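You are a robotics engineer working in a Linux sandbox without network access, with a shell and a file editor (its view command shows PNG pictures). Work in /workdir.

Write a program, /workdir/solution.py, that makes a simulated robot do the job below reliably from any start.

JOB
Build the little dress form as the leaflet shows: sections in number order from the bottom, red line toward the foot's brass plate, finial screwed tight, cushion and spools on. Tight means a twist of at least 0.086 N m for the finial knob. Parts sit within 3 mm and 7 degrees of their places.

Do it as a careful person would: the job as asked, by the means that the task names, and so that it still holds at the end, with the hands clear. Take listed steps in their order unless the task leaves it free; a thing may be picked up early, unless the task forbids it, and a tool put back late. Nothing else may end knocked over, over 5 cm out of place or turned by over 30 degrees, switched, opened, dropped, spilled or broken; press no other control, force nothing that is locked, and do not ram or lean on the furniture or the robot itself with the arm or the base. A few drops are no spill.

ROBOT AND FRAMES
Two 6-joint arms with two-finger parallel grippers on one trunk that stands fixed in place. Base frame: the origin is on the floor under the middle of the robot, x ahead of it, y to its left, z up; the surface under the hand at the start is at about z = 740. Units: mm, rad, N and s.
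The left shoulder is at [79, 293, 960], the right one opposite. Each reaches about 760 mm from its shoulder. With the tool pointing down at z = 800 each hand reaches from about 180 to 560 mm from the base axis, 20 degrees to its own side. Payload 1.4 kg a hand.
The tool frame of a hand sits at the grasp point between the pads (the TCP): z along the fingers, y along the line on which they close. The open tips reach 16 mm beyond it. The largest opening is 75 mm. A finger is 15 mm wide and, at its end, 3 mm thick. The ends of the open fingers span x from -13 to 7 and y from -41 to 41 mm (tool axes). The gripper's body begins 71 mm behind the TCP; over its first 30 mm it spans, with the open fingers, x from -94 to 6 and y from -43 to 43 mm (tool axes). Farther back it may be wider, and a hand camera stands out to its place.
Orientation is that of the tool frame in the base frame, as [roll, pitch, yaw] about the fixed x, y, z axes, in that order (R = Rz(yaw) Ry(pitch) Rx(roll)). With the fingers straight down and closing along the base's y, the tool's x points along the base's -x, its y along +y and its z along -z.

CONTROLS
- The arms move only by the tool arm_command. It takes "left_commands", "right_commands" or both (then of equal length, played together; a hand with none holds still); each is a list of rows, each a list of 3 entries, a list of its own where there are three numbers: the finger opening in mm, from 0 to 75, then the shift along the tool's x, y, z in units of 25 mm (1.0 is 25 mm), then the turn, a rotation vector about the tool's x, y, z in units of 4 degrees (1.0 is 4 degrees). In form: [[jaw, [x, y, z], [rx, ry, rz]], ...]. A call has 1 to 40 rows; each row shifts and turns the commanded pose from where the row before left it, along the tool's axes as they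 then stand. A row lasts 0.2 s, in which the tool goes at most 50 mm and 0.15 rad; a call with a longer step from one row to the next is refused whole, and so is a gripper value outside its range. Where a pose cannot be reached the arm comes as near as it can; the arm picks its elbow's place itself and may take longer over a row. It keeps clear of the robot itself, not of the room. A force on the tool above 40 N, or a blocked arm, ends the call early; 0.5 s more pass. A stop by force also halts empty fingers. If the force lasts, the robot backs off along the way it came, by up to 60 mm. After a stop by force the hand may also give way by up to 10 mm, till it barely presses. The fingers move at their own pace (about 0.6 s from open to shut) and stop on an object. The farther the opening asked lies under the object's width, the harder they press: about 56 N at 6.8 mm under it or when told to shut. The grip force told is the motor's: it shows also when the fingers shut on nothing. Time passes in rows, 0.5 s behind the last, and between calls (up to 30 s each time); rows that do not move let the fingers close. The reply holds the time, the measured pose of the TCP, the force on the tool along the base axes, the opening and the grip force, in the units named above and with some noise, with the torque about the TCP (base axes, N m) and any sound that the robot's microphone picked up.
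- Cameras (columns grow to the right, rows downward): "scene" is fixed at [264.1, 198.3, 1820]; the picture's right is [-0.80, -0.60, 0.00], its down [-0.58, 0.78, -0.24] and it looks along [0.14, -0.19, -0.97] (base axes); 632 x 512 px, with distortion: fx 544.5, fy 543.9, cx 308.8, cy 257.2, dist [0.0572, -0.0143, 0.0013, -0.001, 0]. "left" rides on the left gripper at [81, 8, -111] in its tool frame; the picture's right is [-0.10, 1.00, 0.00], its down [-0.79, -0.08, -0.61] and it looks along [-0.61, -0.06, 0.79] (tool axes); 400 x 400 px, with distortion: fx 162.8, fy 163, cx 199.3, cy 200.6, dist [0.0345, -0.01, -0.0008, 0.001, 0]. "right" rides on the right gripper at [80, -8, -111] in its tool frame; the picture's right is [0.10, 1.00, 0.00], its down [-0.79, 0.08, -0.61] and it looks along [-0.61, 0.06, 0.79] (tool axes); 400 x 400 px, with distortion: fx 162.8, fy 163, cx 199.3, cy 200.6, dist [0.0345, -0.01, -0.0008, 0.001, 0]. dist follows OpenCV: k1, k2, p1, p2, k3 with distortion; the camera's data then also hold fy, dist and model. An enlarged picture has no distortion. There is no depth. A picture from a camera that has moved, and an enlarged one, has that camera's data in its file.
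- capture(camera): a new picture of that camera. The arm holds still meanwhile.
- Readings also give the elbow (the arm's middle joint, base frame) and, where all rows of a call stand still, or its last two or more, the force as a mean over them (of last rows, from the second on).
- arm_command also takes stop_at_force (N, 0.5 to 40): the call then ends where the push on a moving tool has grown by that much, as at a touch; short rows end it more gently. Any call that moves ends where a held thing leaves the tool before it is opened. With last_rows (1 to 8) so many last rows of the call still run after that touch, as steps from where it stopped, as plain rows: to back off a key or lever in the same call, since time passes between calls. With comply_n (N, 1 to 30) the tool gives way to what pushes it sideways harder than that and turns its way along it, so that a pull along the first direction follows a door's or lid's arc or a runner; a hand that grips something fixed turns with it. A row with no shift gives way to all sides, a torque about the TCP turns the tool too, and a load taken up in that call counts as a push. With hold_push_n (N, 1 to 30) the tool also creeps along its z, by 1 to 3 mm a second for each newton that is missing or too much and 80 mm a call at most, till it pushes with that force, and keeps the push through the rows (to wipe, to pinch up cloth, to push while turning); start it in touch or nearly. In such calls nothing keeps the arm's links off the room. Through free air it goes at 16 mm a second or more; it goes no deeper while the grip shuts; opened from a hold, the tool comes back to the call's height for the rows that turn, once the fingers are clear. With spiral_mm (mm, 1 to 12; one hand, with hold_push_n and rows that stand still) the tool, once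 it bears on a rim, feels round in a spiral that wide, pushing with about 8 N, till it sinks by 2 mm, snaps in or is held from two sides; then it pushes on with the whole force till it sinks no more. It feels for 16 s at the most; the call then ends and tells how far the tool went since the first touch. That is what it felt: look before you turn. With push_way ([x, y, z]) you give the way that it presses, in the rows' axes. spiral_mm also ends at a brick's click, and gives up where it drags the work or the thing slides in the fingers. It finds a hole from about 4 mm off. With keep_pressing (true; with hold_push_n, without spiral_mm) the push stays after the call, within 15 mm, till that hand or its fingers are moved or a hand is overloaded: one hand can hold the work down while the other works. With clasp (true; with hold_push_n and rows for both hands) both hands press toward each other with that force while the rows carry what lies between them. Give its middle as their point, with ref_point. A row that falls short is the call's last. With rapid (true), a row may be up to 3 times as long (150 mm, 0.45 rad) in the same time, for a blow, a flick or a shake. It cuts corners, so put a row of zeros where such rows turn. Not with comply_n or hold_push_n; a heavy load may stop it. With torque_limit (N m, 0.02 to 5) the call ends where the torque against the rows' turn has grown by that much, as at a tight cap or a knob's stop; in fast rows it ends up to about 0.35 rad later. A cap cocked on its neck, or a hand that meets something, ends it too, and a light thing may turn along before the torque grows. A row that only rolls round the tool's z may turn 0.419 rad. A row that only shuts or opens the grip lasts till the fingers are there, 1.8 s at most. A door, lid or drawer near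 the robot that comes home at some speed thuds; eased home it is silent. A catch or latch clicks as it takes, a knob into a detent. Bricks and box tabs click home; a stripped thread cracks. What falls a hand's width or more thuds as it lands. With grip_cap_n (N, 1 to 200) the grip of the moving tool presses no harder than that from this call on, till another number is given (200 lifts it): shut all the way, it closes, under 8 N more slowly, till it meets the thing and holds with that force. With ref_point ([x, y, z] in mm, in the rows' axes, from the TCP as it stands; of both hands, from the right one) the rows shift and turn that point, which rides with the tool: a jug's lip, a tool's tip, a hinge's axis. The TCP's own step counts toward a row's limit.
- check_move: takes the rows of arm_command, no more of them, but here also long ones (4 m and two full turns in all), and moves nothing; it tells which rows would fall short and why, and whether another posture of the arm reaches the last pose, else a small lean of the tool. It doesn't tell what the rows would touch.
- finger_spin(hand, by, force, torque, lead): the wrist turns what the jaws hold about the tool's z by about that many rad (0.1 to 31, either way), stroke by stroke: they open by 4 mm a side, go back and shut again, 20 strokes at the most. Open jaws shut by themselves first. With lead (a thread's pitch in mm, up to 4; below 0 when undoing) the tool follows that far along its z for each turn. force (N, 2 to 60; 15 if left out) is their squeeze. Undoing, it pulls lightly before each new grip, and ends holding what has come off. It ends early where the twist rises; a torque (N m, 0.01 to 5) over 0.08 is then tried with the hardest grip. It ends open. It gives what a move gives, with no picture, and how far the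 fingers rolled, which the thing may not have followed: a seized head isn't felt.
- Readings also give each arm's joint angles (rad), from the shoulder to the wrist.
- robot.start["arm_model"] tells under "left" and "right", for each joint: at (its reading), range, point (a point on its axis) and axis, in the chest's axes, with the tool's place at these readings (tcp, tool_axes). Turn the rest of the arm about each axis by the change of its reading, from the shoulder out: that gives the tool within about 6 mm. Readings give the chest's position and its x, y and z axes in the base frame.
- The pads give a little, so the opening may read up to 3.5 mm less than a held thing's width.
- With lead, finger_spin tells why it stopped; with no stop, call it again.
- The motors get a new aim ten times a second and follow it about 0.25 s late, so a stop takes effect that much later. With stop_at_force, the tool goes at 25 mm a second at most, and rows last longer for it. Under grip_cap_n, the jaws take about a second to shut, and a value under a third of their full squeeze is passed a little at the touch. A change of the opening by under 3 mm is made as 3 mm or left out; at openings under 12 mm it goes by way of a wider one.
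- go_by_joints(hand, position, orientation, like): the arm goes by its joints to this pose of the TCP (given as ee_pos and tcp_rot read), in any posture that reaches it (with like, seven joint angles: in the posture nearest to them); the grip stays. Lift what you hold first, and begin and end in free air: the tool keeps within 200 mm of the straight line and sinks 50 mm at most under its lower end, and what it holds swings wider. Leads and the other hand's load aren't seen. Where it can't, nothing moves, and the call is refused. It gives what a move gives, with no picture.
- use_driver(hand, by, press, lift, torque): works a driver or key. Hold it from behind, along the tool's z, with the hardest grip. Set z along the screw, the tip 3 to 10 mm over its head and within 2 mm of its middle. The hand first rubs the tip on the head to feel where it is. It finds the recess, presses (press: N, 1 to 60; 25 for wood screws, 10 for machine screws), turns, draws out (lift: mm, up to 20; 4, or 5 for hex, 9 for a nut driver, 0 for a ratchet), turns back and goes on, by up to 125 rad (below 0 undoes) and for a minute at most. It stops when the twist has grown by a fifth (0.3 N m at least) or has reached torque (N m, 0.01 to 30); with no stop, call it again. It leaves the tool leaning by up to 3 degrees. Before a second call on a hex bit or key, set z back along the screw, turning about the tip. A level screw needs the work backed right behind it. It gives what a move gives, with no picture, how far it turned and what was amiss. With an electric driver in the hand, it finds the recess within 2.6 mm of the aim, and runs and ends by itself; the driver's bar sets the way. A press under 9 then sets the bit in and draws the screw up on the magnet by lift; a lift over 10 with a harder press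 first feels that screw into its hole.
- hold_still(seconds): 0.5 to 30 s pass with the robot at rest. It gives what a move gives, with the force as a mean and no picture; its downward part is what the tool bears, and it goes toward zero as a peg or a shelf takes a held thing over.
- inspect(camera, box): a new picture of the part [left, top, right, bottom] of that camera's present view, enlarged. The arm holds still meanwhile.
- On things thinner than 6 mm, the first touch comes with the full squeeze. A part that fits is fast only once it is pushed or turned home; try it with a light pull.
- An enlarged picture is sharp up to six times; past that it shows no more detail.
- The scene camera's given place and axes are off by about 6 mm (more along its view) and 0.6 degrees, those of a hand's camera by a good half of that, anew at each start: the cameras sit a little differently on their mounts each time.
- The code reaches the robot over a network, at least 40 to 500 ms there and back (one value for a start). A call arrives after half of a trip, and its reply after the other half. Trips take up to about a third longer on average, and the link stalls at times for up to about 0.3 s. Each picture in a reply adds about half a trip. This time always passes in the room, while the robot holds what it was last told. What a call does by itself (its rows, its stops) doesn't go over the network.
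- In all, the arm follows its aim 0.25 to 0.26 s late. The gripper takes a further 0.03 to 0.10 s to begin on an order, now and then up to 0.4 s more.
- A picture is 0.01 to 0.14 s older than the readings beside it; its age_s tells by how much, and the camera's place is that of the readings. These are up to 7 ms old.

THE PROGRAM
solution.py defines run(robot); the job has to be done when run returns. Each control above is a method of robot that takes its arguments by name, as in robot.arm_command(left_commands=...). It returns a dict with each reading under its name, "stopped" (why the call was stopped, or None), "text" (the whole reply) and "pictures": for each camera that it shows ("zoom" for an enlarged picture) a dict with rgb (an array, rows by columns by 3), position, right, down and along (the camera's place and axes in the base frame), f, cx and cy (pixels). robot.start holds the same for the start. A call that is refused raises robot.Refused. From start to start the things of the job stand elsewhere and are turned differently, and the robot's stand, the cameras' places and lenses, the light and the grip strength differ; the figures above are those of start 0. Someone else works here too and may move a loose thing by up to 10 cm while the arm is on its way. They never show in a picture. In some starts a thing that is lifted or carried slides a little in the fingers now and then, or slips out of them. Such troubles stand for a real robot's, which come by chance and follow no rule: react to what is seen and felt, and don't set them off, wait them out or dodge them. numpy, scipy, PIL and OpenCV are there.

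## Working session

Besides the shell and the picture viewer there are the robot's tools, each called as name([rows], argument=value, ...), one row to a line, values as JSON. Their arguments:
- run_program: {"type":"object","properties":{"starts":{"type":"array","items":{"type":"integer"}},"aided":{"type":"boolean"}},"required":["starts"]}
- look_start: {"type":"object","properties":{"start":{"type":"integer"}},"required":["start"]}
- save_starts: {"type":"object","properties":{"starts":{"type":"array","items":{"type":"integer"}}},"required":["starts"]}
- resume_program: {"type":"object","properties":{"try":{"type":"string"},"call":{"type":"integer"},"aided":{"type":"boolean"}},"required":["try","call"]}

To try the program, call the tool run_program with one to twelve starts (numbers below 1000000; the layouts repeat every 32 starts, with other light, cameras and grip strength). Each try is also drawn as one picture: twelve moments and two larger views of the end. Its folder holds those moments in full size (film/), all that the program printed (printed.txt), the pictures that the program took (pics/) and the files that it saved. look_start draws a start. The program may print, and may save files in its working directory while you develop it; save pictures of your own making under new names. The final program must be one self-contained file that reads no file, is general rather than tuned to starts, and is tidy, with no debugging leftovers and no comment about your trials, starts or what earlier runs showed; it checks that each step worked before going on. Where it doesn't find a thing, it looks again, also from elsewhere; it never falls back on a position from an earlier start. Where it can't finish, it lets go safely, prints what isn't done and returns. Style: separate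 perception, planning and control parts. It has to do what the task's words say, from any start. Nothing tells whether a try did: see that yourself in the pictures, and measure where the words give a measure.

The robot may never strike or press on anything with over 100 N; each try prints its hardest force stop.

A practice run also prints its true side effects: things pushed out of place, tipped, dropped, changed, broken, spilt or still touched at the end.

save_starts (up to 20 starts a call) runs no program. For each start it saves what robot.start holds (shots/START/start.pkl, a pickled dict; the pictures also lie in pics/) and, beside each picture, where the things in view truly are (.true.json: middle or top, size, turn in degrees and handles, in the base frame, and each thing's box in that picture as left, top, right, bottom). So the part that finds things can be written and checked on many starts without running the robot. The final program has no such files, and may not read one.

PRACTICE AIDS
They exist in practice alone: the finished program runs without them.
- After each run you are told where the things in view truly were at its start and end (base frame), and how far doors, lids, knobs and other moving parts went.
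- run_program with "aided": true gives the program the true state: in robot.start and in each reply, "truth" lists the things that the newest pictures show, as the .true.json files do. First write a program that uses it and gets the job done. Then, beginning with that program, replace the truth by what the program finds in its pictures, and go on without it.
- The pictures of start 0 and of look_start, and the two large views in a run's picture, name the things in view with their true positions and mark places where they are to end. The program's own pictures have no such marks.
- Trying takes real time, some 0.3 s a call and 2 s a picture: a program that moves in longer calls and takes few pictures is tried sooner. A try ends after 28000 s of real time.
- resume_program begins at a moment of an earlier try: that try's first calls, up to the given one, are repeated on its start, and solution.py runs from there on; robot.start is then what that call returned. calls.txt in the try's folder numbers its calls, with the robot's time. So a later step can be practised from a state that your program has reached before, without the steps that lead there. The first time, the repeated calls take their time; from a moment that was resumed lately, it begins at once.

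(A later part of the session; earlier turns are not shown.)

run_program(starts=[0,1,2,4,5,7,8,9,12,13,14,15], aided=true)

```text
start 0: the program ran to its end; ended at 1083 s after 498 calls; force stops 0; side effects: none; picture: runs/025_start0/film.png
truly, at the start (base frame, mm): iron foot middle [544.0, 72.0, 763.0], turned -90.0 degrees; pin cushion ring middle [523.0, 288.0, 750.0], turned -89.0 degrees; turned pole middle [451.0, 446.0, 786.0], turned 109.0 degrees; hem board middle [398.0, 20.0, 753.0], turned -178.0 degrees; hem section middle [514.0, -302.0, 754.0], turned -16.0 degrees; hip section middle [393.0, 153.0, 754.0], turned -154.0 degrees; seat section middle [400.0, -126.0, 755.0], turned -91.0 degrees; belly section middle [528.0, 429.0, 754.0], turned 45.0 degrees; waist section middle [370.0, -339.0, 754.0], turned 126.0 degrees; rib section middle [411.0, 285.0, 754.0], turned -62.0 degrees; bust section middle [666.0, -321.0, 754.0], turned 105.0 degrees; shoulder section middle [494.0, -173.0, 763.0], turned 70.0 degrees; neck piece middle [331.0, -183.0, 749.0], turned -70.0 degrees; short thread spool middle [404.0, -207.0, 756.0], turned -54.0 degrees; short thread spool middle [632.0, -236.0, 756.0], turned -86.0 degrees; finial knob middle [635.0, -25.0, 754.0], turned -107.0 degrees
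truly, at the end (base frame, mm): iron foot middle [356.0, -31.0, 763.0], turned -90.0 degrees; pin cushion ring middle [523.0, 288.0, 750.0], turned -89.0 degrees; turned pole middle [500.0, 195.0, 786.0], turned 78.0 degrees; hem board middle [473.0, -426.0, 753.0], turned -176.0 degrees; hem section middle [514.0, -302.0, 754.0], turned -16.0 degrees; hip section middle [393.0, 153.0, 754.0], turned -154.0 degrees; seat section middle [350.0, -446.0, 755.0], turned 154.0 degrees; belly section middle [528.0, 429.0, 754.0], turned 45.0 degrees; waist section middle [370.0, -339.0, 754.0], turned 126.0 degrees; rib section middle [411.0, 285.0, 754.0], turned -62.0 degrees; bust section middle [666.0, -321.0, 754.0], turned 105.0 degrees; shoulder section middle [494.0, -173.0, 763.0], turned 70.0 degrees; neck piece middle [331.0, -183.0, 749.0], turned -70.0 degrees; short thread spool middle [413.0, -284.0, 756.0], turned -25.0 degrees; short thread spool middle [632.0, -236.0, 756.0], turned -86.0 degrees; finial knob middle [635.0, -25.0, 754.0], turned -107.0 degrees
Setback: the foot isn't where it was
Setback: stopped in row 6 (left hand): the arm was blocked; the commanded pose is now the measured one
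Setback: stopped in row 14 (left hand): the arm was blocked; the commanded pose is now the measured one

start 1: the program ran to its end; ended at 1049 s after 459 calls; force stops 0; side effects: none; picture: runs/025_start1/film.png
truly, at the start (base frame, mm): iron foot middle [609.0, -149.0, 763.0], turned -173.0 degrees; pin cushion ring middle [666.0, 395.0, 750.0], turned -152.0 degrees; turned pole middle [309.0, 117.0, 786.0], turned 61.0 degrees; hem board middle [391.0, 45.0, 753.0], turned 49.0 degrees; hem section middle [485.0, -311.0, 754.0], turned -156.0 degrees; hip section middle [384.0, 262.0, 754.0], turned 8.0 degrees; seat section middle [308.0, -133.0, 754.0], turned 125.0 degrees; belly section middle [589.0, 114.0, 754.0], turned -83.0 degrees; waist section middle [305.0, -264.0, 754.0], turned 180.0 degrees; rib section middle [365.0, 391.0, 754.0], turned 29.0 degrees; bust section middle [427.0, -146.0, 754.0], turned -118.0 degrees; shoulder section middle [551.0, 8.0, 763.0], turned -107.0 degrees; neck piece middle [580.0, 242.0, 749.0], turned 171.0 degrees; short thread spool middle [718.0, -345.0, 756.0], turned -53.0 degrees; short thread spool middle [351.0, -348.0, 756.0], turned -46.0 degrees; finial knob middle [397.0, -51.0, 754.0], turned 73.0 degrees
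truly, at the end (base frame, mm): iron foot middle [345.0, -1.0, 763.0], turned -90.0 degrees; pin cushion ring middle [666.0, 395.0, 750.0], turned -152.0 degrees; turned pole middle [482.0, 219.0, 786.0], turned 71.0 degrees; hem board middle [502.0, 438.0, 753.0], turned 17.0 degrees; hem section middle [555.0, -302.0, 755.0], turned -154.0 degrees; hip section middle [384.0, 262.0, 754.0], turned 8.0 degrees; seat section middle [416.0, -422.0, 755.0], turned 122.0 degrees; belly section middle [589.0, 114.0, 754.0], turned -83.0 degrees; waist section middle [305.0, -264.0, 754.0], turned 180.0 degrees; rib section middle [365.0, 391.0, 754.0], turned 29.0 degrees; bust section middle [427.0, -146.0, 754.0], turned -118.0 degrees; shoulder section middle [551.0, 8.0, 763.0], turned -107.0 degrees; neck piece middle [580.0, 242.0, 749.0], turned 171.0 degrees; short thread spool middle [520.0, -203.0, 756.0], turned -8.0 degrees; short thread spool middle [351.0, -348.0, 756.0], turned -46.0 degrees; finial knob middle [399.0, -261.0, 754.0], turned 58.0 degrees

start 2: the program ran to its end; ended at 1047 s after 440 calls; force stops 0; side effects: none; picture: runs/025_start2/film.png
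truly, at the start (base frame, mm): iron foot middle [502.0, 49.0, 763.0], turned -92.0 degrees; pin cushion ring middle [592.0, 213.0, 750.0], turned -11.0 degrees; turned pole middle [693.0, 352.0, 786.0], turned -66.0 degrees; hem board middle [363.0, 18.0, 753.0], turned -152.0 degrees; hem section middle [444.0, -265.0, 754.0], turned 130.0 degrees; hip section middle [322.0, 343.0, 754.0], turned -48.0 degrees; seat section middle [338.0, -155.0, 754.0], turned 174.0 degrees; belly section middle [623.0, 90.0, 754.0], turned 70.0 degrees; waist section middle [312.0, -351.0, 754.0], turned 151.0 degrees; rib section middle [556.0, 418.0, 755.0], turned 70.0 degrees; bust section middle [622.0, -190.0, 754.0], turned -89.0 degrees; shoulder section middle [431.0, 277.0, 763.0], turned 110.0 degrees; neck piece middle [390.0, -86.0, 749.0], turned -100.0 degrees; short thread spool middle [551.0, -252.0, 756.0], turned 49.0 degrees; short thread spool middle [737.0, -183.0, 756.0], turned -64.0 degrees; finial knob middle [350.0, -243.0, 754.0], turned -60.0 degrees
truly, at the end (base frame, mm): iron foot middle [348.0, -7.0, 763.0], turned -91.0 degrees; pin cushion ring middle [592.0, 213.0, 750.0], turned -11.0 degrees; turned pole middle [507.0, 215.0, 786.0], turned -120.0 degrees; hem board middle [442.0, -406.0, 753.0], turned 165.0 degrees; hem section middle [444.0, -265.0, 754.0], turned 130.0 degrees; hip section middle [322.0, 343.0, 754.0], turned -48.0 degrees; seat section middle [338.0, -155.0, 754.0], turned 174.0 degrees; belly section middle [623.0, 90.0, 754.0], turned 70.0 degrees; waist section middle [312.0, -351.0, 754.0], turned 151.0 degrees; rib section middle [556.0, 418.0, 755.0], turned 70.0 degrees; bust section middle [622.0, -190.0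, 754.0], turned -89.0 degrees; shoulder section middle [431.0, 277.0, 763.0], turned 110.0 degrees; neck piece middle [546.0, -347.0, 749.0], turned -136.0 degrees; short thread spool middle [529.0, -206.0, 756.0], turned 52.0 degrees; short thread spool middle [737.0, -183.0, 756.0], turned -64.0 degrees; finial knob middle [350.0, -243.0, 754.0], turned -60.0 degrees

start 4: the program ran to its end; ended at 878 s after 427 calls; force stops 0; side effects: none; picture: runs/025_start4/film.png
truly, at the start (base frame, mm): iron foot middle [496.0, -53.0, 763.0], turned -90.0 degrees; pin cushion ring middle [607.0, 116.0, 750.0], turned 28.0 degrees; turned pole middle [281.0, 185.0, 786.0], turned 132.0 degrees; hem board middle [360.0, -90.0, 753.0], turned 150.0 degrees; hem section middle [318.0, -449.0, 754.0], turned -45.0 degrees; hip section middle [272.0, 112.0, 754.0], turned -10.0 degrees; seat section middle [341.0, -322.0, 755.0], turned 10.0 degrees; belly section middle [426.0, 251.0, 754.0], turned -43.0 degrees; waist section middle [263.0, -53.0, 754.0], turned -100.0 degrees; rib section middle [311.0, 263.0, 754.0], turned -80.0 degrees; bust section middle [451.0, -262.0, 754.0], turned -125.0 degrees; shoulder section middle [497.0, 105.0, 763.0], turned -40.0 degrees; neck piece middle [631.0, -250.0, 749.0], turned 51.0 degrees; short thread spool middle [438.0, -373.0, 756.0], turned -44.0 degrees; short thread spool middle [569.0, -437.0, 756.0], turned 176.0 degrees; finial knob middle [330.0, -237.0, 754.0], turned -110.0 degrees
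truly, at the end (base frame, mm): iron foot middle [346.0, -3.0, 763.0], turned -90.0 degrees; pin cushion ring middle [607.0, 116.0, 750.0], turned 28.0 degrees; turned pole middle [483.0, 297.0, 786.0], turned 171.0 degrees; hem board middle [459.0, -484.0, 753.0], turned 156.0 degrees; hem section middle [318.0, -449.0, 754.0], turned -45.0 degrees; hip section middle [442.0, 359.0, 754.0], turned 29.0 degrees; seat section middle [341.0, -322.0, 755.0], turned 10.0 degrees; belly section middle [426.0, 251.0, 754.0], turned -43.0 degrees; waist section middle [563.0, 314.0, 755.0], turned 2.0 degrees; rib section middle [311.0, 263.0, 754.0], turned -80.0 degrees; bust section middle [451.0, -262.0, 754.0], turned -125.0 degrees; shoulder section middle [497.0, 105.0, 763.0], turned -40.0 degrees; neck piece middle [631.0, -250.0, 749.0], turned 51.0 degrees; short thread spool middle [542.0, -185.0, 756.0], turned -20.0 degrees; short thread spool middle [569.0, -437.0, 756.0], turned 176.0 degrees; finial knob middle [330.0, -237.0, 754.0], turned -110.0 degrees

start 5: the program ran to its end; ended at 971 s after 441 calls; force stops 0; side effects: none; picture: runs/025_start5/film.png
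truly, at the start (base frame, mm): iron foot middle [500.0, -123.0, 763.0], turned -90.0 degrees; pin cushion ring middle [573.0, 22.0, 750.0], turned 150.0 degrees; turned pole middle [473.0, 283.0, 786.0], turned -158.0 degrees; hem board middle [352.0, -123.0, 753.0], turned -101.0 degrees; hem section middle [454.0, -504.0, 754.0], turned 16.0 degrees; hip section middle [347.0, 39.0, 754.0], turned 131.0 degrees; seat section middle [341.0, -309.0, 754.0], turned 146.0 degrees; belly section middle [438.0, 173.0, 754.0], turned 15.0 degrees; waist section middle [353.0, -510.0, 755.0], turned -105.0 degrees; rib section middle [331.0, 193.0, 754.0], turned 51.0 degrees; bust section middle [440.0, -315.0, 754.0], turned -90.0 degrees; shoulder section middle [463.0, 58.0, 763.0], turned -121.0 degrees; neck piece middle [597.0, -167.0, 749.0], turned 170.0 degrees; short thread spool middle [621.0, -98.0, 756.0], turned -53.0 degrees; short thread spool middle [514.0, -289.0, 756.0], turned 150.0 degrees; finial knob middle [659.0, -434.0, 754.0], turned -129.0 degrees
truly, at the end (base frame, mm): iron foot middle [341.0, 1.0, 763.0], turned -87.0 degrees; pin cushion ring middle [573.0, 22.0, 750.0], turned 150.0 degrees; turned pole middle [459.0, 262.0, 786.0], turned 175.0 degrees; hem board middle [542.0, -397.0, 753.0], turned 169.0 degrees; hem section middle [454.0, -504.0, 754.0], turned 16.0 degrees; hip section middle [374.0, 302.0, 754.0], turned 81.0 degrees; seat section middle [341.0, -309.0, 754.0], turned 146.0 degrees; belly section middle [438.0, 173.0, 754.0], turned 15.0 degrees; waist section middle [353.0, -510.0, 755.0], turned -105.0 degrees; rib section middle [331.0, 193.0, 754.0], turned 51.0 degrees; bust section middle [440.0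, -315.0, 754.0], turned -90.0 degrees; shoulder section middle [463.0, 58.0, 763.0], turned -121.0 degrees; neck piece middle [597.0, -167.0, 749.0], turned 170.0 degrees; short thread spool middle [481.0, -217.0, 756.0], turned -56.0 degrees; short thread spool middle [514.0, -289.0, 756.0], turned 150.0 degrees; finial knob middle [659.0, -434.0, 754.0], turned -129.0 degrees

start 7: the program ran to its end; ended at 953 s after 475 calls; force stops 0; side effects: none; picture: runs/025_start7/film.png
truly, at the start (base frame, mm): iron foot middle [658.0, -201.0, 763.0], turned -6.0 degrees; pin cushion ring middle [381.0, 43.0, 750.0], turned -92.0 degrees; turned pole middle [472.0, 154.0, 786.0], turned 101.0 degrees; hem board middle [400.0, -234.0, 753.0], turned 89.0 degrees; hem section middle [505.0, -400.0, 755.0], turned 1.0 degrees; hip section middle [407.0, 301.0, 754.0], turned -43.0 degrees; seat section middle [515.0, -68.0, 754.0], turned 84.0 degrees; belly section middle [641.0, 49.0, 754.0], turned 175.0 degrees; waist section middle [386.0, -355.0, 754.0], turned 120.0 degrees; rib section middle [375.0, 169.0, 754.0], turned -66.0 degrees; bust section middle [494.0, -237.0, 754.0], turned -176.0 degrees; shoulder section middle [696.0, -51.0, 763.0], turned -168.0 degrees; neck piece middle [668.0, -304.0, 749.0], turned 85.0 degrees; short thread spool middle [760.0, -429.0, 756.0], turned 45.0 degrees; short thread spool middle [347.0, -459.0, 756.0], turned -121.0 degrees; finial knob middle [371.0, -32.0, 754.0], turned 7.0 degrees
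truly, at the end (base frame, mm): iron foot middle [350.0, 6.0, 763.0], turned -89.0 degrees; pin cushion ring middle [523.0, 244.0, 750.0], turned -54.0 degrees; turned pole middle [481.0, 346.0, 786.0], turned 98.0 degrees; hem board middle [400.0, -234.0, 753.0], turned 89.0 degrees; hem section middle [505.0, -400.0, 755.0], turned 1.0 degrees; hip section middle [407.0, 301.0, 754.0], turned -43.0 degrees; seat section middle [515.0, -68.0, 754.0], turned 84.0 degrees; belly section middle [641.0, 49.0, 754.0], turned 175.0 degrees; waist section middle [386.0, -355.0, 754.0], turned 120.0 degrees; rib section middle [375.0, 169.0, 754.0], turned -66.0 degrees; bust section middle [494.0, -237.0, 754.0], turned -176.0 degrees; shoulder section middle [696.0, -51.0, 763.0], turned -168.0 degrees; neck piece middle [668.0, -304.0, 749.0], turned 85.0 degrees; short thread spool middle [588.0, -156.0, 756.0], turned 90.0 degrees; short thread spool middle [347.0, -459.0, 756.0], turned -121.0 degrees; finial knob middle [448.0, -317.0, 754.0], turned 1.0 degrees
Setback: stopped in row 6 (right hand): the arm was blocked; the commanded pose is now the measured one
Setback: stopped in row 13 (right hand): the arm was blocked; the commanded pose is now the measured one

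start 8: the program ran to its end; ended at 1142 s after 506 calls; force stops 0; side effects: none; picture: runs/025_start8/film.png
truly, at the start (base frame, mm): iron foot middle [517.0, -151.0, 763.0], turned 156.0 degrees; pin cushion ring middle [320.0, 30.0, 750.0], turned 74.0 degrees; turned pole middle [443.0, 152.0, 786.0], turned -176.0 degrees; hem board middle [328.0, -79.0, 753.0], turned 42.0 degrees; hem section middle [574.0, -488.0, 754.0], turned 82.0 degrees; hip section middle [276.0, 153.0, 754.0], turned -143.0 degrees; seat section middle [300.0, -200.0, 754.0], turned -60.0 degrees; belly section middle [455.0, 276.0, 754.0], turned 37.0 degrees; waist section middle [346.0, -363.0, 755.0], turned -103.0 degrees; rib section middle [648.0, 193.0, 754.0], turned 157.0 degrees; bust section middle [515.0, -354.0, 754.0], turned 149.0 degrees; shoulder section middle [449.0, 31.0, 763.0], turned -135.0 degrees; neck piece middle [545.0, -16.0, 749.0], turned -146.0 degrees; short thread spool middle [249.0, -452.0, 756.0], turned -173.0 degrees; short thread spool middle [489.0, -457.0, 756.0], turned 76.0 degrees; finial knob middle [645.0, -382.0, 754.0], turned -177.0 degrees
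truly, at the end (base frame, mm): iron foot middle [347.0, 5.0, 763.0], turned -89.0 degrees; pin cushion ring middle [421.0, -257.0, 750.0], turned 2.0 degrees; turned pole middle [420.0, 345.0, 786.0], turned -171.0 degrees; hem board middle [320.0, 283.0, 753.0], turned -24.0 degrees; hem section middle [574.0, -488.0, 754.0], turned 82.0 degrees; hip section middle [276.0, 153.0, 754.0], turned -143.0 degrees; seat section middle [300.0, -200.0, 754.0], turned -60.0 degrees; belly section middle [455.0, 276.0, 754.0], turned 37.0 degrees; waist section middle [346.0, -363.0, 755.0], turned -103.0 degrees; rib section middle [648.0, 193.0, 754.0], turned 157.0 degrees; bust section middle [515.0, -354.0, 754.0], turned 149.0 degrees; shoulder section middle [384.0, -497.0, 763.0], turned 148.0 degrees; neck piece middle [545.0, -16.0, 749.0], turned -146.0 degrees; short thread spool middle [524.0, -195.0, 756.0], turned -72.0 degrees; short thread spool middle [489.0, -457.0, 756.0], turned 76.0 degrees; finial knob middle [645.0, -382.0, 754.0], turned -177.0 degrees

start 9: the program ran to its end; ended at 1087 s after 437 calls; force stops 0; side effects: none; picture: runs/025_start9/film.png
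truly, at the start (base frame, mm): iron foot middle [527.0, 38.0, 763.0], turned -175.0 degrees; pin cushion ring middle [625.0, 310.0, 750.0], turned 11.0 degrees; turned pole middle [265.0, 274.0, 786.0], turned 161.0 degrees; hem board middle [335.0, 34.0, 753.0], turned -77.0 degrees; hem section middle [462.0, -272.0, 755.0], turned -91.0 degrees; hip section middle [276.0, 183.0, 754.0], turned 131.0 degrees; seat section middle [291.0, -62.0, 754.0], turned -175.0 degrees; belly section middle [364.0, 420.0, 754.0], turned 68.0 degrees; waist section middle [516.0, -76.0, 755.0], turned -164.0 degrees; rib section middle [446.0, 336.0, 754.0], turned -89.0 degrees; bust section middle [392.0, -144.0, 754.0], turned -91.0 degrees; shoulder section middle [477.0, 187.0, 763.0], turned 120.0 degrees; neck piece middle [270.0, -178.0, 749.0], turned 109.0 degrees; short thread spool middle [311.0, -271.0, 756.0], turned -25.0 degrees; short thread spool middle [592.0, -114.0, 756.0], turned 116.0 degrees; finial knob middle [405.0, -6.0, 754.0], turned -3.0 degrees
truly, at the end (base frame, mm): iron foot middle [347.0, 1.0, 763.0], turned -90.0 degrees; pin cushion ring middle [625.0, 310.0, 750.0], turned 11.0 degrees; turned pole middle [564.0, 217.0, 786.0], turned 83.0 degrees; hem board middle [418.0, -423.0, 753.0], turned 161.0 degrees; hem section middle [462.0, -272.0, 755.0], turned -91.0 degrees; hip section middle [276.0, 183.0, 754.0], turned 131.0 degrees; seat section middle [362.0, 260.0, 755.0], turned -28.0 degrees; belly section middle [364.0, 420.0, 754.0], turned 68.0 degrees; waist section middle [516.0, -76.0, 755.0], turned -164.0 degrees; rib section middle [446.0, 336.0, 754.0], turned -89.0 degrees; bust section middle [392.0, -144.0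, 754.0], turned -91.0 degrees; shoulder section middle [477.0, 187.0, 763.0], turned 120.0 degrees; neck piece middle [270.0, -178.0, 749.0], turned 109.0 degrees; short thread spool middle [359.0, -302.0, 756.0], turned -110.0 degrees; short thread spool middle [592.0, -114.0, 756.0], turned 116.0 degrees; finial knob middle [541.0, -184.0, 754.0], turned -33.0 degrees

start 12: the program ran to its end; ended at 1005 s after 450 calls; force stops 0; side effects: none; picture: runs/025_start12/film.png
truly, at the start (base frame, mm): iron foot middle [514.0, 27.0, 763.0], turned -85.0 degrees; pin cushion ring middle [637.0, 79.0, 750.0], turned -147.0 degrees; turned pole middle [476.0, 372.0, 786.0], turned 65.0 degrees; hem board middle [373.0, -241.0, 753.0], turned 131.0 degrees; hem section middle [434.0, -430.0, 754.0], turned 163.0 degrees; hip section middle [330.0, 60.0, 754.0], turned 35.0 degrees; seat section middle [320.0, -389.0, 755.0], turned 137.0 degrees; belly section middle [674.0, 314.0, 754.0], turned -103.0 degrees; waist section middle [601.0, -185.0, 754.0], turned -53.0 degrees; rib section middle [393.0, 375.0, 754.0], turned -10.0 degrees; bust section middle [332.0, -118.0, 754.0], turned 14.0 degrees; shoulder section middle [381.0, 184.0, 763.0], turned 4.0 degrees; neck piece middle [615.0, -396.0, 749.0], turned 171.0 degrees; short thread spool middle [626.0, -268.0, 756.0], turned 101.0 degrees; short thread spool middle [458.0, -260.0, 756.0], turned -142.0 degrees; finial knob middle [655.0, 1.0, 754.0], turned 43.0 degrees
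truly, at the end (base frame, mm): iron foot middle [344.0, -2.0, 763.0], turned -90.0 degrees; pin cushion ring middle [637.0, 79.0, 750.0], turned -147.0 degrees; turned pole middle [341.0, 278.0, 786.0], turned 77.0 degrees; hem board middle [373.0, -241.0, 753.0], turned 131.0 degrees; hem section middle [434.0, -430.0, 754.0], turned 163.0 degrees; hip section middle [459.0, 279.0, 754.0], turned 37.0 degrees; seat section middle [320.0, -389.0, 755.0], turned 137.0 degrees; belly section middle [674.0, 314.0, 754.0], turned -103.0 degrees; waist section middle [601.0, -185.0, 754.0], turned -53.0 degrees; rib section middle [393.0, 375.0, 754.0], turned -10.0 degrees; bust section middle [516.0, -339.0, 754.0], turned -146.0 degrees; shoulder section middle [381.0, 184.0, 763.0], turned 4.0 degrees; neck piece middle [615.0, -396.0, 749.0], turned 171.0 degrees; short thread spool middle [519.0, -203.0, 756.0], turned 117.0 degrees; short thread spool middle [458.0, -260.0, 756.0], turned -142.0 degrees; finial knob middle [655.0, 1.0, 754.0], turned 43.0 degrees

start 13: the program ran to its end; ended at 845 s after 406 calls; force stops 0; side effects: none; picture: runs/025_start13/film.png
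truly, at the start (base frame, mm): iron foot middle [524.0, 93.0, 763.0], turned -80.0 degrees; pin cushion ring middle [654.0, 275.0, 750.0], turned -40.0 degrees; turned pole middle [554.0, 300.0, 786.0], turned 107.0 degrees; hem board middle [365.0, 89.0, 753.0], turned -114.0 degrees; hem section middle [647.0, -125.0, 755.0], turned 150.0 degrees; hip section middle [351.0, 229.0, 754.0], turned 42.0 degrees; seat section middle [448.0, -153.0, 754.0], turned 96.0 degrees; belly section middle [612.0, 503.0, 754.0], turned 174.0 degrees; waist section middle [438.0, -276.0, 754.0], turned -107.0 degrees; rib section middle [464.0, 255.0, 754.0], turned 158.0 degrees; bust section middle [710.0, 30.0, 754.0], turned 66.0 degrees; shoulder section middle [667.0, 135.0, 763.0], turned -168.0 degrees; neck piece middle [418.0, -39.0, 749.0], turned 97.0 degrees; short thread spool middle [354.0, -167.0, 756.0], turned 132.0 degrees; short thread spool middle [635.0, 20.0, 756.0], turned 80.0 degrees; finial knob middle [612.0, -228.0, 754.0], turned 167.0 degrees
truly, at the end (base frame, mm): iron foot middle [355.0, 34.0, 763.0], turned -89.0 degrees; pin cushion ring middle [654.0, 275.0, 750.0], turned -40.0 degrees; turned pole middle [393.0, 490.0, 786.0], turned 121.0 degrees; hem board middle [412.0, 389.0, 753.0], turned 13.0 degrees; hem section middle [647.0, -125.0, 755.0], turned 150.0 degrees; hip section middle [351.0, 229.0, 754.0], turned 42.0 degrees; seat section middle [448.0, -153.0, 754.0], turned 96.0 degrees; belly section middle [612.0, 503.0, 754.0], turned 174.0 degrees; waist section middle [438.0, -276.0, 754.0], turned -107.0 degrees; rib section middle [464.0, 255.0, 754.0], turned 158.0 degrees; bust section middle [710.0, 30.0,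 754.0], turned 66.0 degrees; shoulder section middle [667.0, 135.0, 763.0], turned -168.0 degrees; neck piece middle [541.0, -191.0, 749.0], turned 43.0 degrees; short thread spool middle [425.0, -393.0, 756.0], turned 57.0 degrees; short thread spool middle [635.0, 20.0, 756.0], turned 80.0 degrees; finial knob middle [612.0, -228.0, 754.0], turned 167.0 degrees

start 14: the program ran to its end; ended at 925 s after 430 calls; force stops 0; side effects: none; picture: runs/025_start14/film.png
truly, at the start (base frame, mm): iron foot middle [565.0, -91.0, 763.0], turned -85.0 degrees; pin cushion ring middle [709.0, 20.0, 750.0], turned 130.0 degrees; turned pole middle [701.0, -64.0, 786.0], turned 27.0 degrees; hem board middle [392.0, 5.0, 753.0], turned -146.0 degrees; hem section middle [651.0, -505.0, 754.0], turned 38.0 degrees; hip section middle [408.0, -108.0, 754.0], turned 14.0 degrees; seat section middle [409.0, -219.0, 754.0], turned 25.0 degrees; belly section middle [530.0, 296.0, 754.0], turned -25.0 degrees; waist section middle [344.0, -436.0, 754.0], turned -35.0 degrees; rib section middle [373.0, 225.0, 754.0], turned -125.0 degrees; bust section middle [664.0, -263.0, 754.0], turned -40.0 degrees; shoulder section middle [487.0, 102.0, 763.0], turned 168.0 degrees; neck piece middle [636.0, -412.0, 749.0], turned -24.0 degrees; short thread spool middle [445.0, -327.0, 756.0], turned 73.0 degrees; short thread spool middle [550.0, -300.0, 756.0], turned -135.0 degrees; finial knob middle [319.0, -235.0, 754.0], turned 41.0 degrees
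truly, at the end (base frame, mm): iron foot middle [344.0, -2.0, 763.0], turned -90.0 degrees; pin cushion ring middle [709.0, 20.0, 750.0], turned 130.0 degrees; turned pole middle [525.0, -203.0, 786.0], turned -6.0 degrees; hem board middle [485.0, -444.0, 753.0], turned 162.0 degrees; hem section middle [651.0, -505.0, 754.0], turned 38.0 degrees; hip section middle [509.0, 199.0, 754.0], turned -13.0 degrees; seat section middle [409.0, -219.0, 754.0], turned 25.0 degrees; belly section middle [530.0, 296.0, 754.0], turned -25.0 degrees; waist section middle [344.0, -436.0, 754.0], turned -35.0 degrees; rib section middle [373.0, 225.0, 754.0], turned -125.0 degrees; bust section middle [664.0, -263.0, 754.0], turned -40.0 degrees; shoulder section middle [487.0, 102.0, 763.0], turned 168.0 degrees; neck piece middle [636.0, -412.0, 749.0], turned -24.0 degrees; short thread spool middle [426.0, -321.0, 756.0], turned 76.0 degrees; short thread spool middle [550.0, -300.0, 756.0], turned -135.0 degrees; finial knob middle [319.0, -235.0, 754.0], turned 41.0 degrees

start 15: the program ran to its end; ended at 943 s after 429 calls; force stops 0; side effects: none; picture: runs/025_start15/film.png
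truly, at the start (base frame, mm): iron foot middle [531.0, -8.0, 763.0], turned 169.0 degrees; pin cushion ring middle [519.0, 282.0, 750.0], turned -47.0 degrees; turned pole middle [496.0, -118.0, 786.0], turned -129.0 degrees; hem board middle [352.0, -89.0, 753.0], turned -67.0 degrees; hem section middle [407.0, -309.0, 754.0], turned -142.0 degrees; hip section middle [279.0, 38.0, 754.0], turned 41.0 degrees; seat section middle [413.0, -501.0, 755.0], turned -33.0 degrees; belly section middle [462.0, 170.0, 754.0], turned 28.0 degrees; waist section middle [302.0, -313.0, 754.0], turned -175.0 degrees; rib section middle [381.0, 294.0, 754.0], turned 124.0 degrees; bust section middle [487.0, -199.0, 754.0], turned -161.0 degrees; shoulder section middle [613.0, -147.0, 763.0], turned 4.0 degrees; neck piece middle [662.0, -234.0, 749.0], turned -97.0 degrees; short thread spool middle [352.0, -210.0, 756.0], turned 73.0 degrees; short thread spool middle [611.0, -376.0, 756.0], turned 33.0 degrees; finial knob middle [601.0, -580.0, 754.0], turned 39.0 degrees
truly, at the end (base frame, mm): iron foot middle [353.0, 6.0, 763.0], turned -89.0 degrees; pin cushion ring middle [519.0, 282.0, 750.0], turned -47.0 degrees; turned pole middle [350.0, -255.0, 786.0], turned -171.0 degrees; hem board middle [491.0, -395.0, 753.0], turned 167.0 degrees; hem section middle [407.0, -309.0, 754.0], turned -142.0 degrees; hip section middle [549.0, -294.0, 754.0], turned 100.0 degrees; seat section middle [413.0, -501.0, 755.0], turned -33.0 degrees; belly section middle [462.0, 170.0, 754.0], turned 28.0 degrees; waist section middle [302.0, -313.0, 754.0], turned -175.0 degrees; rib section middle [381.0, 294.0, 754.0], turned 124.0 degrees; bust section middle [487.0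, -199.0, 754.0], turned -161.0 degrees; shoulder section middle [613.0, -147.0, 763.0], turned 4.0 degrees; neck piece middle [662.0, -234.0, 749.0], turned -97.0 degrees; short thread spool middle [332.0, -415.0, 756.0], turned -7.0 degrees; short thread spool middle [611.0, -376.0, 756.0], turned 33.0 degrees; finial knob middle [601.0, -580.0, 754.0], turned 39.0 degrees
```

```bash
cd /workdir && ls && wc -l src/* && cat tmp/main_ins.py
```

```text
pics
runs
shots
solution.py
src
start0
tmp
   164 src/a_geometry.py
   231 src/b_shapes.py
   246 src/c_vision.py
   136 src/d_belief.py
   258 src/e_eyes.py
   331 src/f_planning.py
   179 src/g_control.py
   205 src/h_handling.py
   246 src/i_building.py
   132 src/j_job.py
    71 src/kin0.py
    64 src/models0.py
   112 src/vis0.py
   123 src/z_dev.py
  2498 total
def shake(arm, steps):
    aims = []
    for k, (T, force, size) in enumerate(steps):
        arm.weight = -force
        aims += [arm.command(arm.belief.readings_for(arm.side, T)[0]) + size * (-1) ** k * SWING] * 2
    arm.weight = 0.0
    arm.play(aims)
def variant(job, side, name, v, first):
    arm = job.arms[side]; c = PLACES[name][1] - 1.5
    def at(h, r=0, a=0): return shift(r * math.cos(a), r * math.sin(a), 0) @ job.over_seat(name, c + h)
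    ramp = lambda h, s: [(at(h), f, s) for f in (0.5, 1, 1.5, 2, 2.5, 3)] + [(at(h), 3, 0.6 * s), (at(h), 3, 0)]
    if v in (0, 1):
        s = (1.3, 1.9)[v]
        shake(arm, [(at(h), 0, s) for h in ((5, 3, 1.5, 0, -1, -1) if first else (1, 0, -1, -1))] + ramp(-1, s))
    if v == 2:
        arm.glide(at(0.5), 25); shake(arm, ramp(-1, 1.4))
    if v == 3:
        shake(arm, [(at(h), 0, 1.5) for h in (4, 1)] + [(at(-1.5, 2.0, k * 0.9), 0.3, 1.5) for k in range(10)] + ramp(-1, 1.5))
    if v == 4:
        arm.weight = -0.5
        poses = [at(h) for h in (3, 0)] + [at(-1, r, 0.5 * k) for k, r in enumerate(np.r_[np.linspace(0.5, 2.5, 8), np.ones(10) * 2.5, np.linspace(2.5, 0, 14)])]
        path = [arm.belief.readings_for(side, T)[0] for T in poses]
        leads = np.clip(np.diff([arm.q, *path], axis=0) / 0.0007, -1, 1) * FRICTION
        arm.play([arm.command(q) + l for q, l in zip(path, leads)]); shake(arm, ramp(-1, 1.4)[2:])
def dev_main(job, r):
    job.survey()
    job.handy = set(ORDER) - {"blue spool", "pole"}
    def until_add():
        step = Job.next_step(job)
        return None if step[0].__name__ == 'add' else step
    job.next_step = until_add
    job.work()
    for name in ("blue spool", "pole"):
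        for attempt in range(3):
            try:
                move = job.plan(name, True); side = move.side; arm = job.arms[side]; entry = PLACES[name][1]
                job.begin(move); job.pick(move)
                job.hover(side, move.target @ inv(job.belief.poses[name]), entry + 26, entry + 18, entry + 12)
                job.check_load(side); job.watch(side, name, ON_FORM * 2, both=True)
                for trial in range(15):
                    v = trial % 5
                    job.align(side, name, entry + 6); before = job.offset(name)[:2]; res = []
                    for k in range(2):
                        variant(job, side, name, v, k == 0); o = job.offset(name); res.append(np.r_[o[:2], o[2] - entry, arm.force[2]])
                        if o[2] < entry - 4.5: break
                    note('TRIAL', name[-4:], v, int(o[2] < entry - 4.5), len(res), before, *res)
                    arm.glide(job.over_seat(name, entry + 8), 25)
                job.recover(); break
            except Setback as e:
                note('SETBACK', str(e)); job.attempt(job.recover)
    job.park()
```

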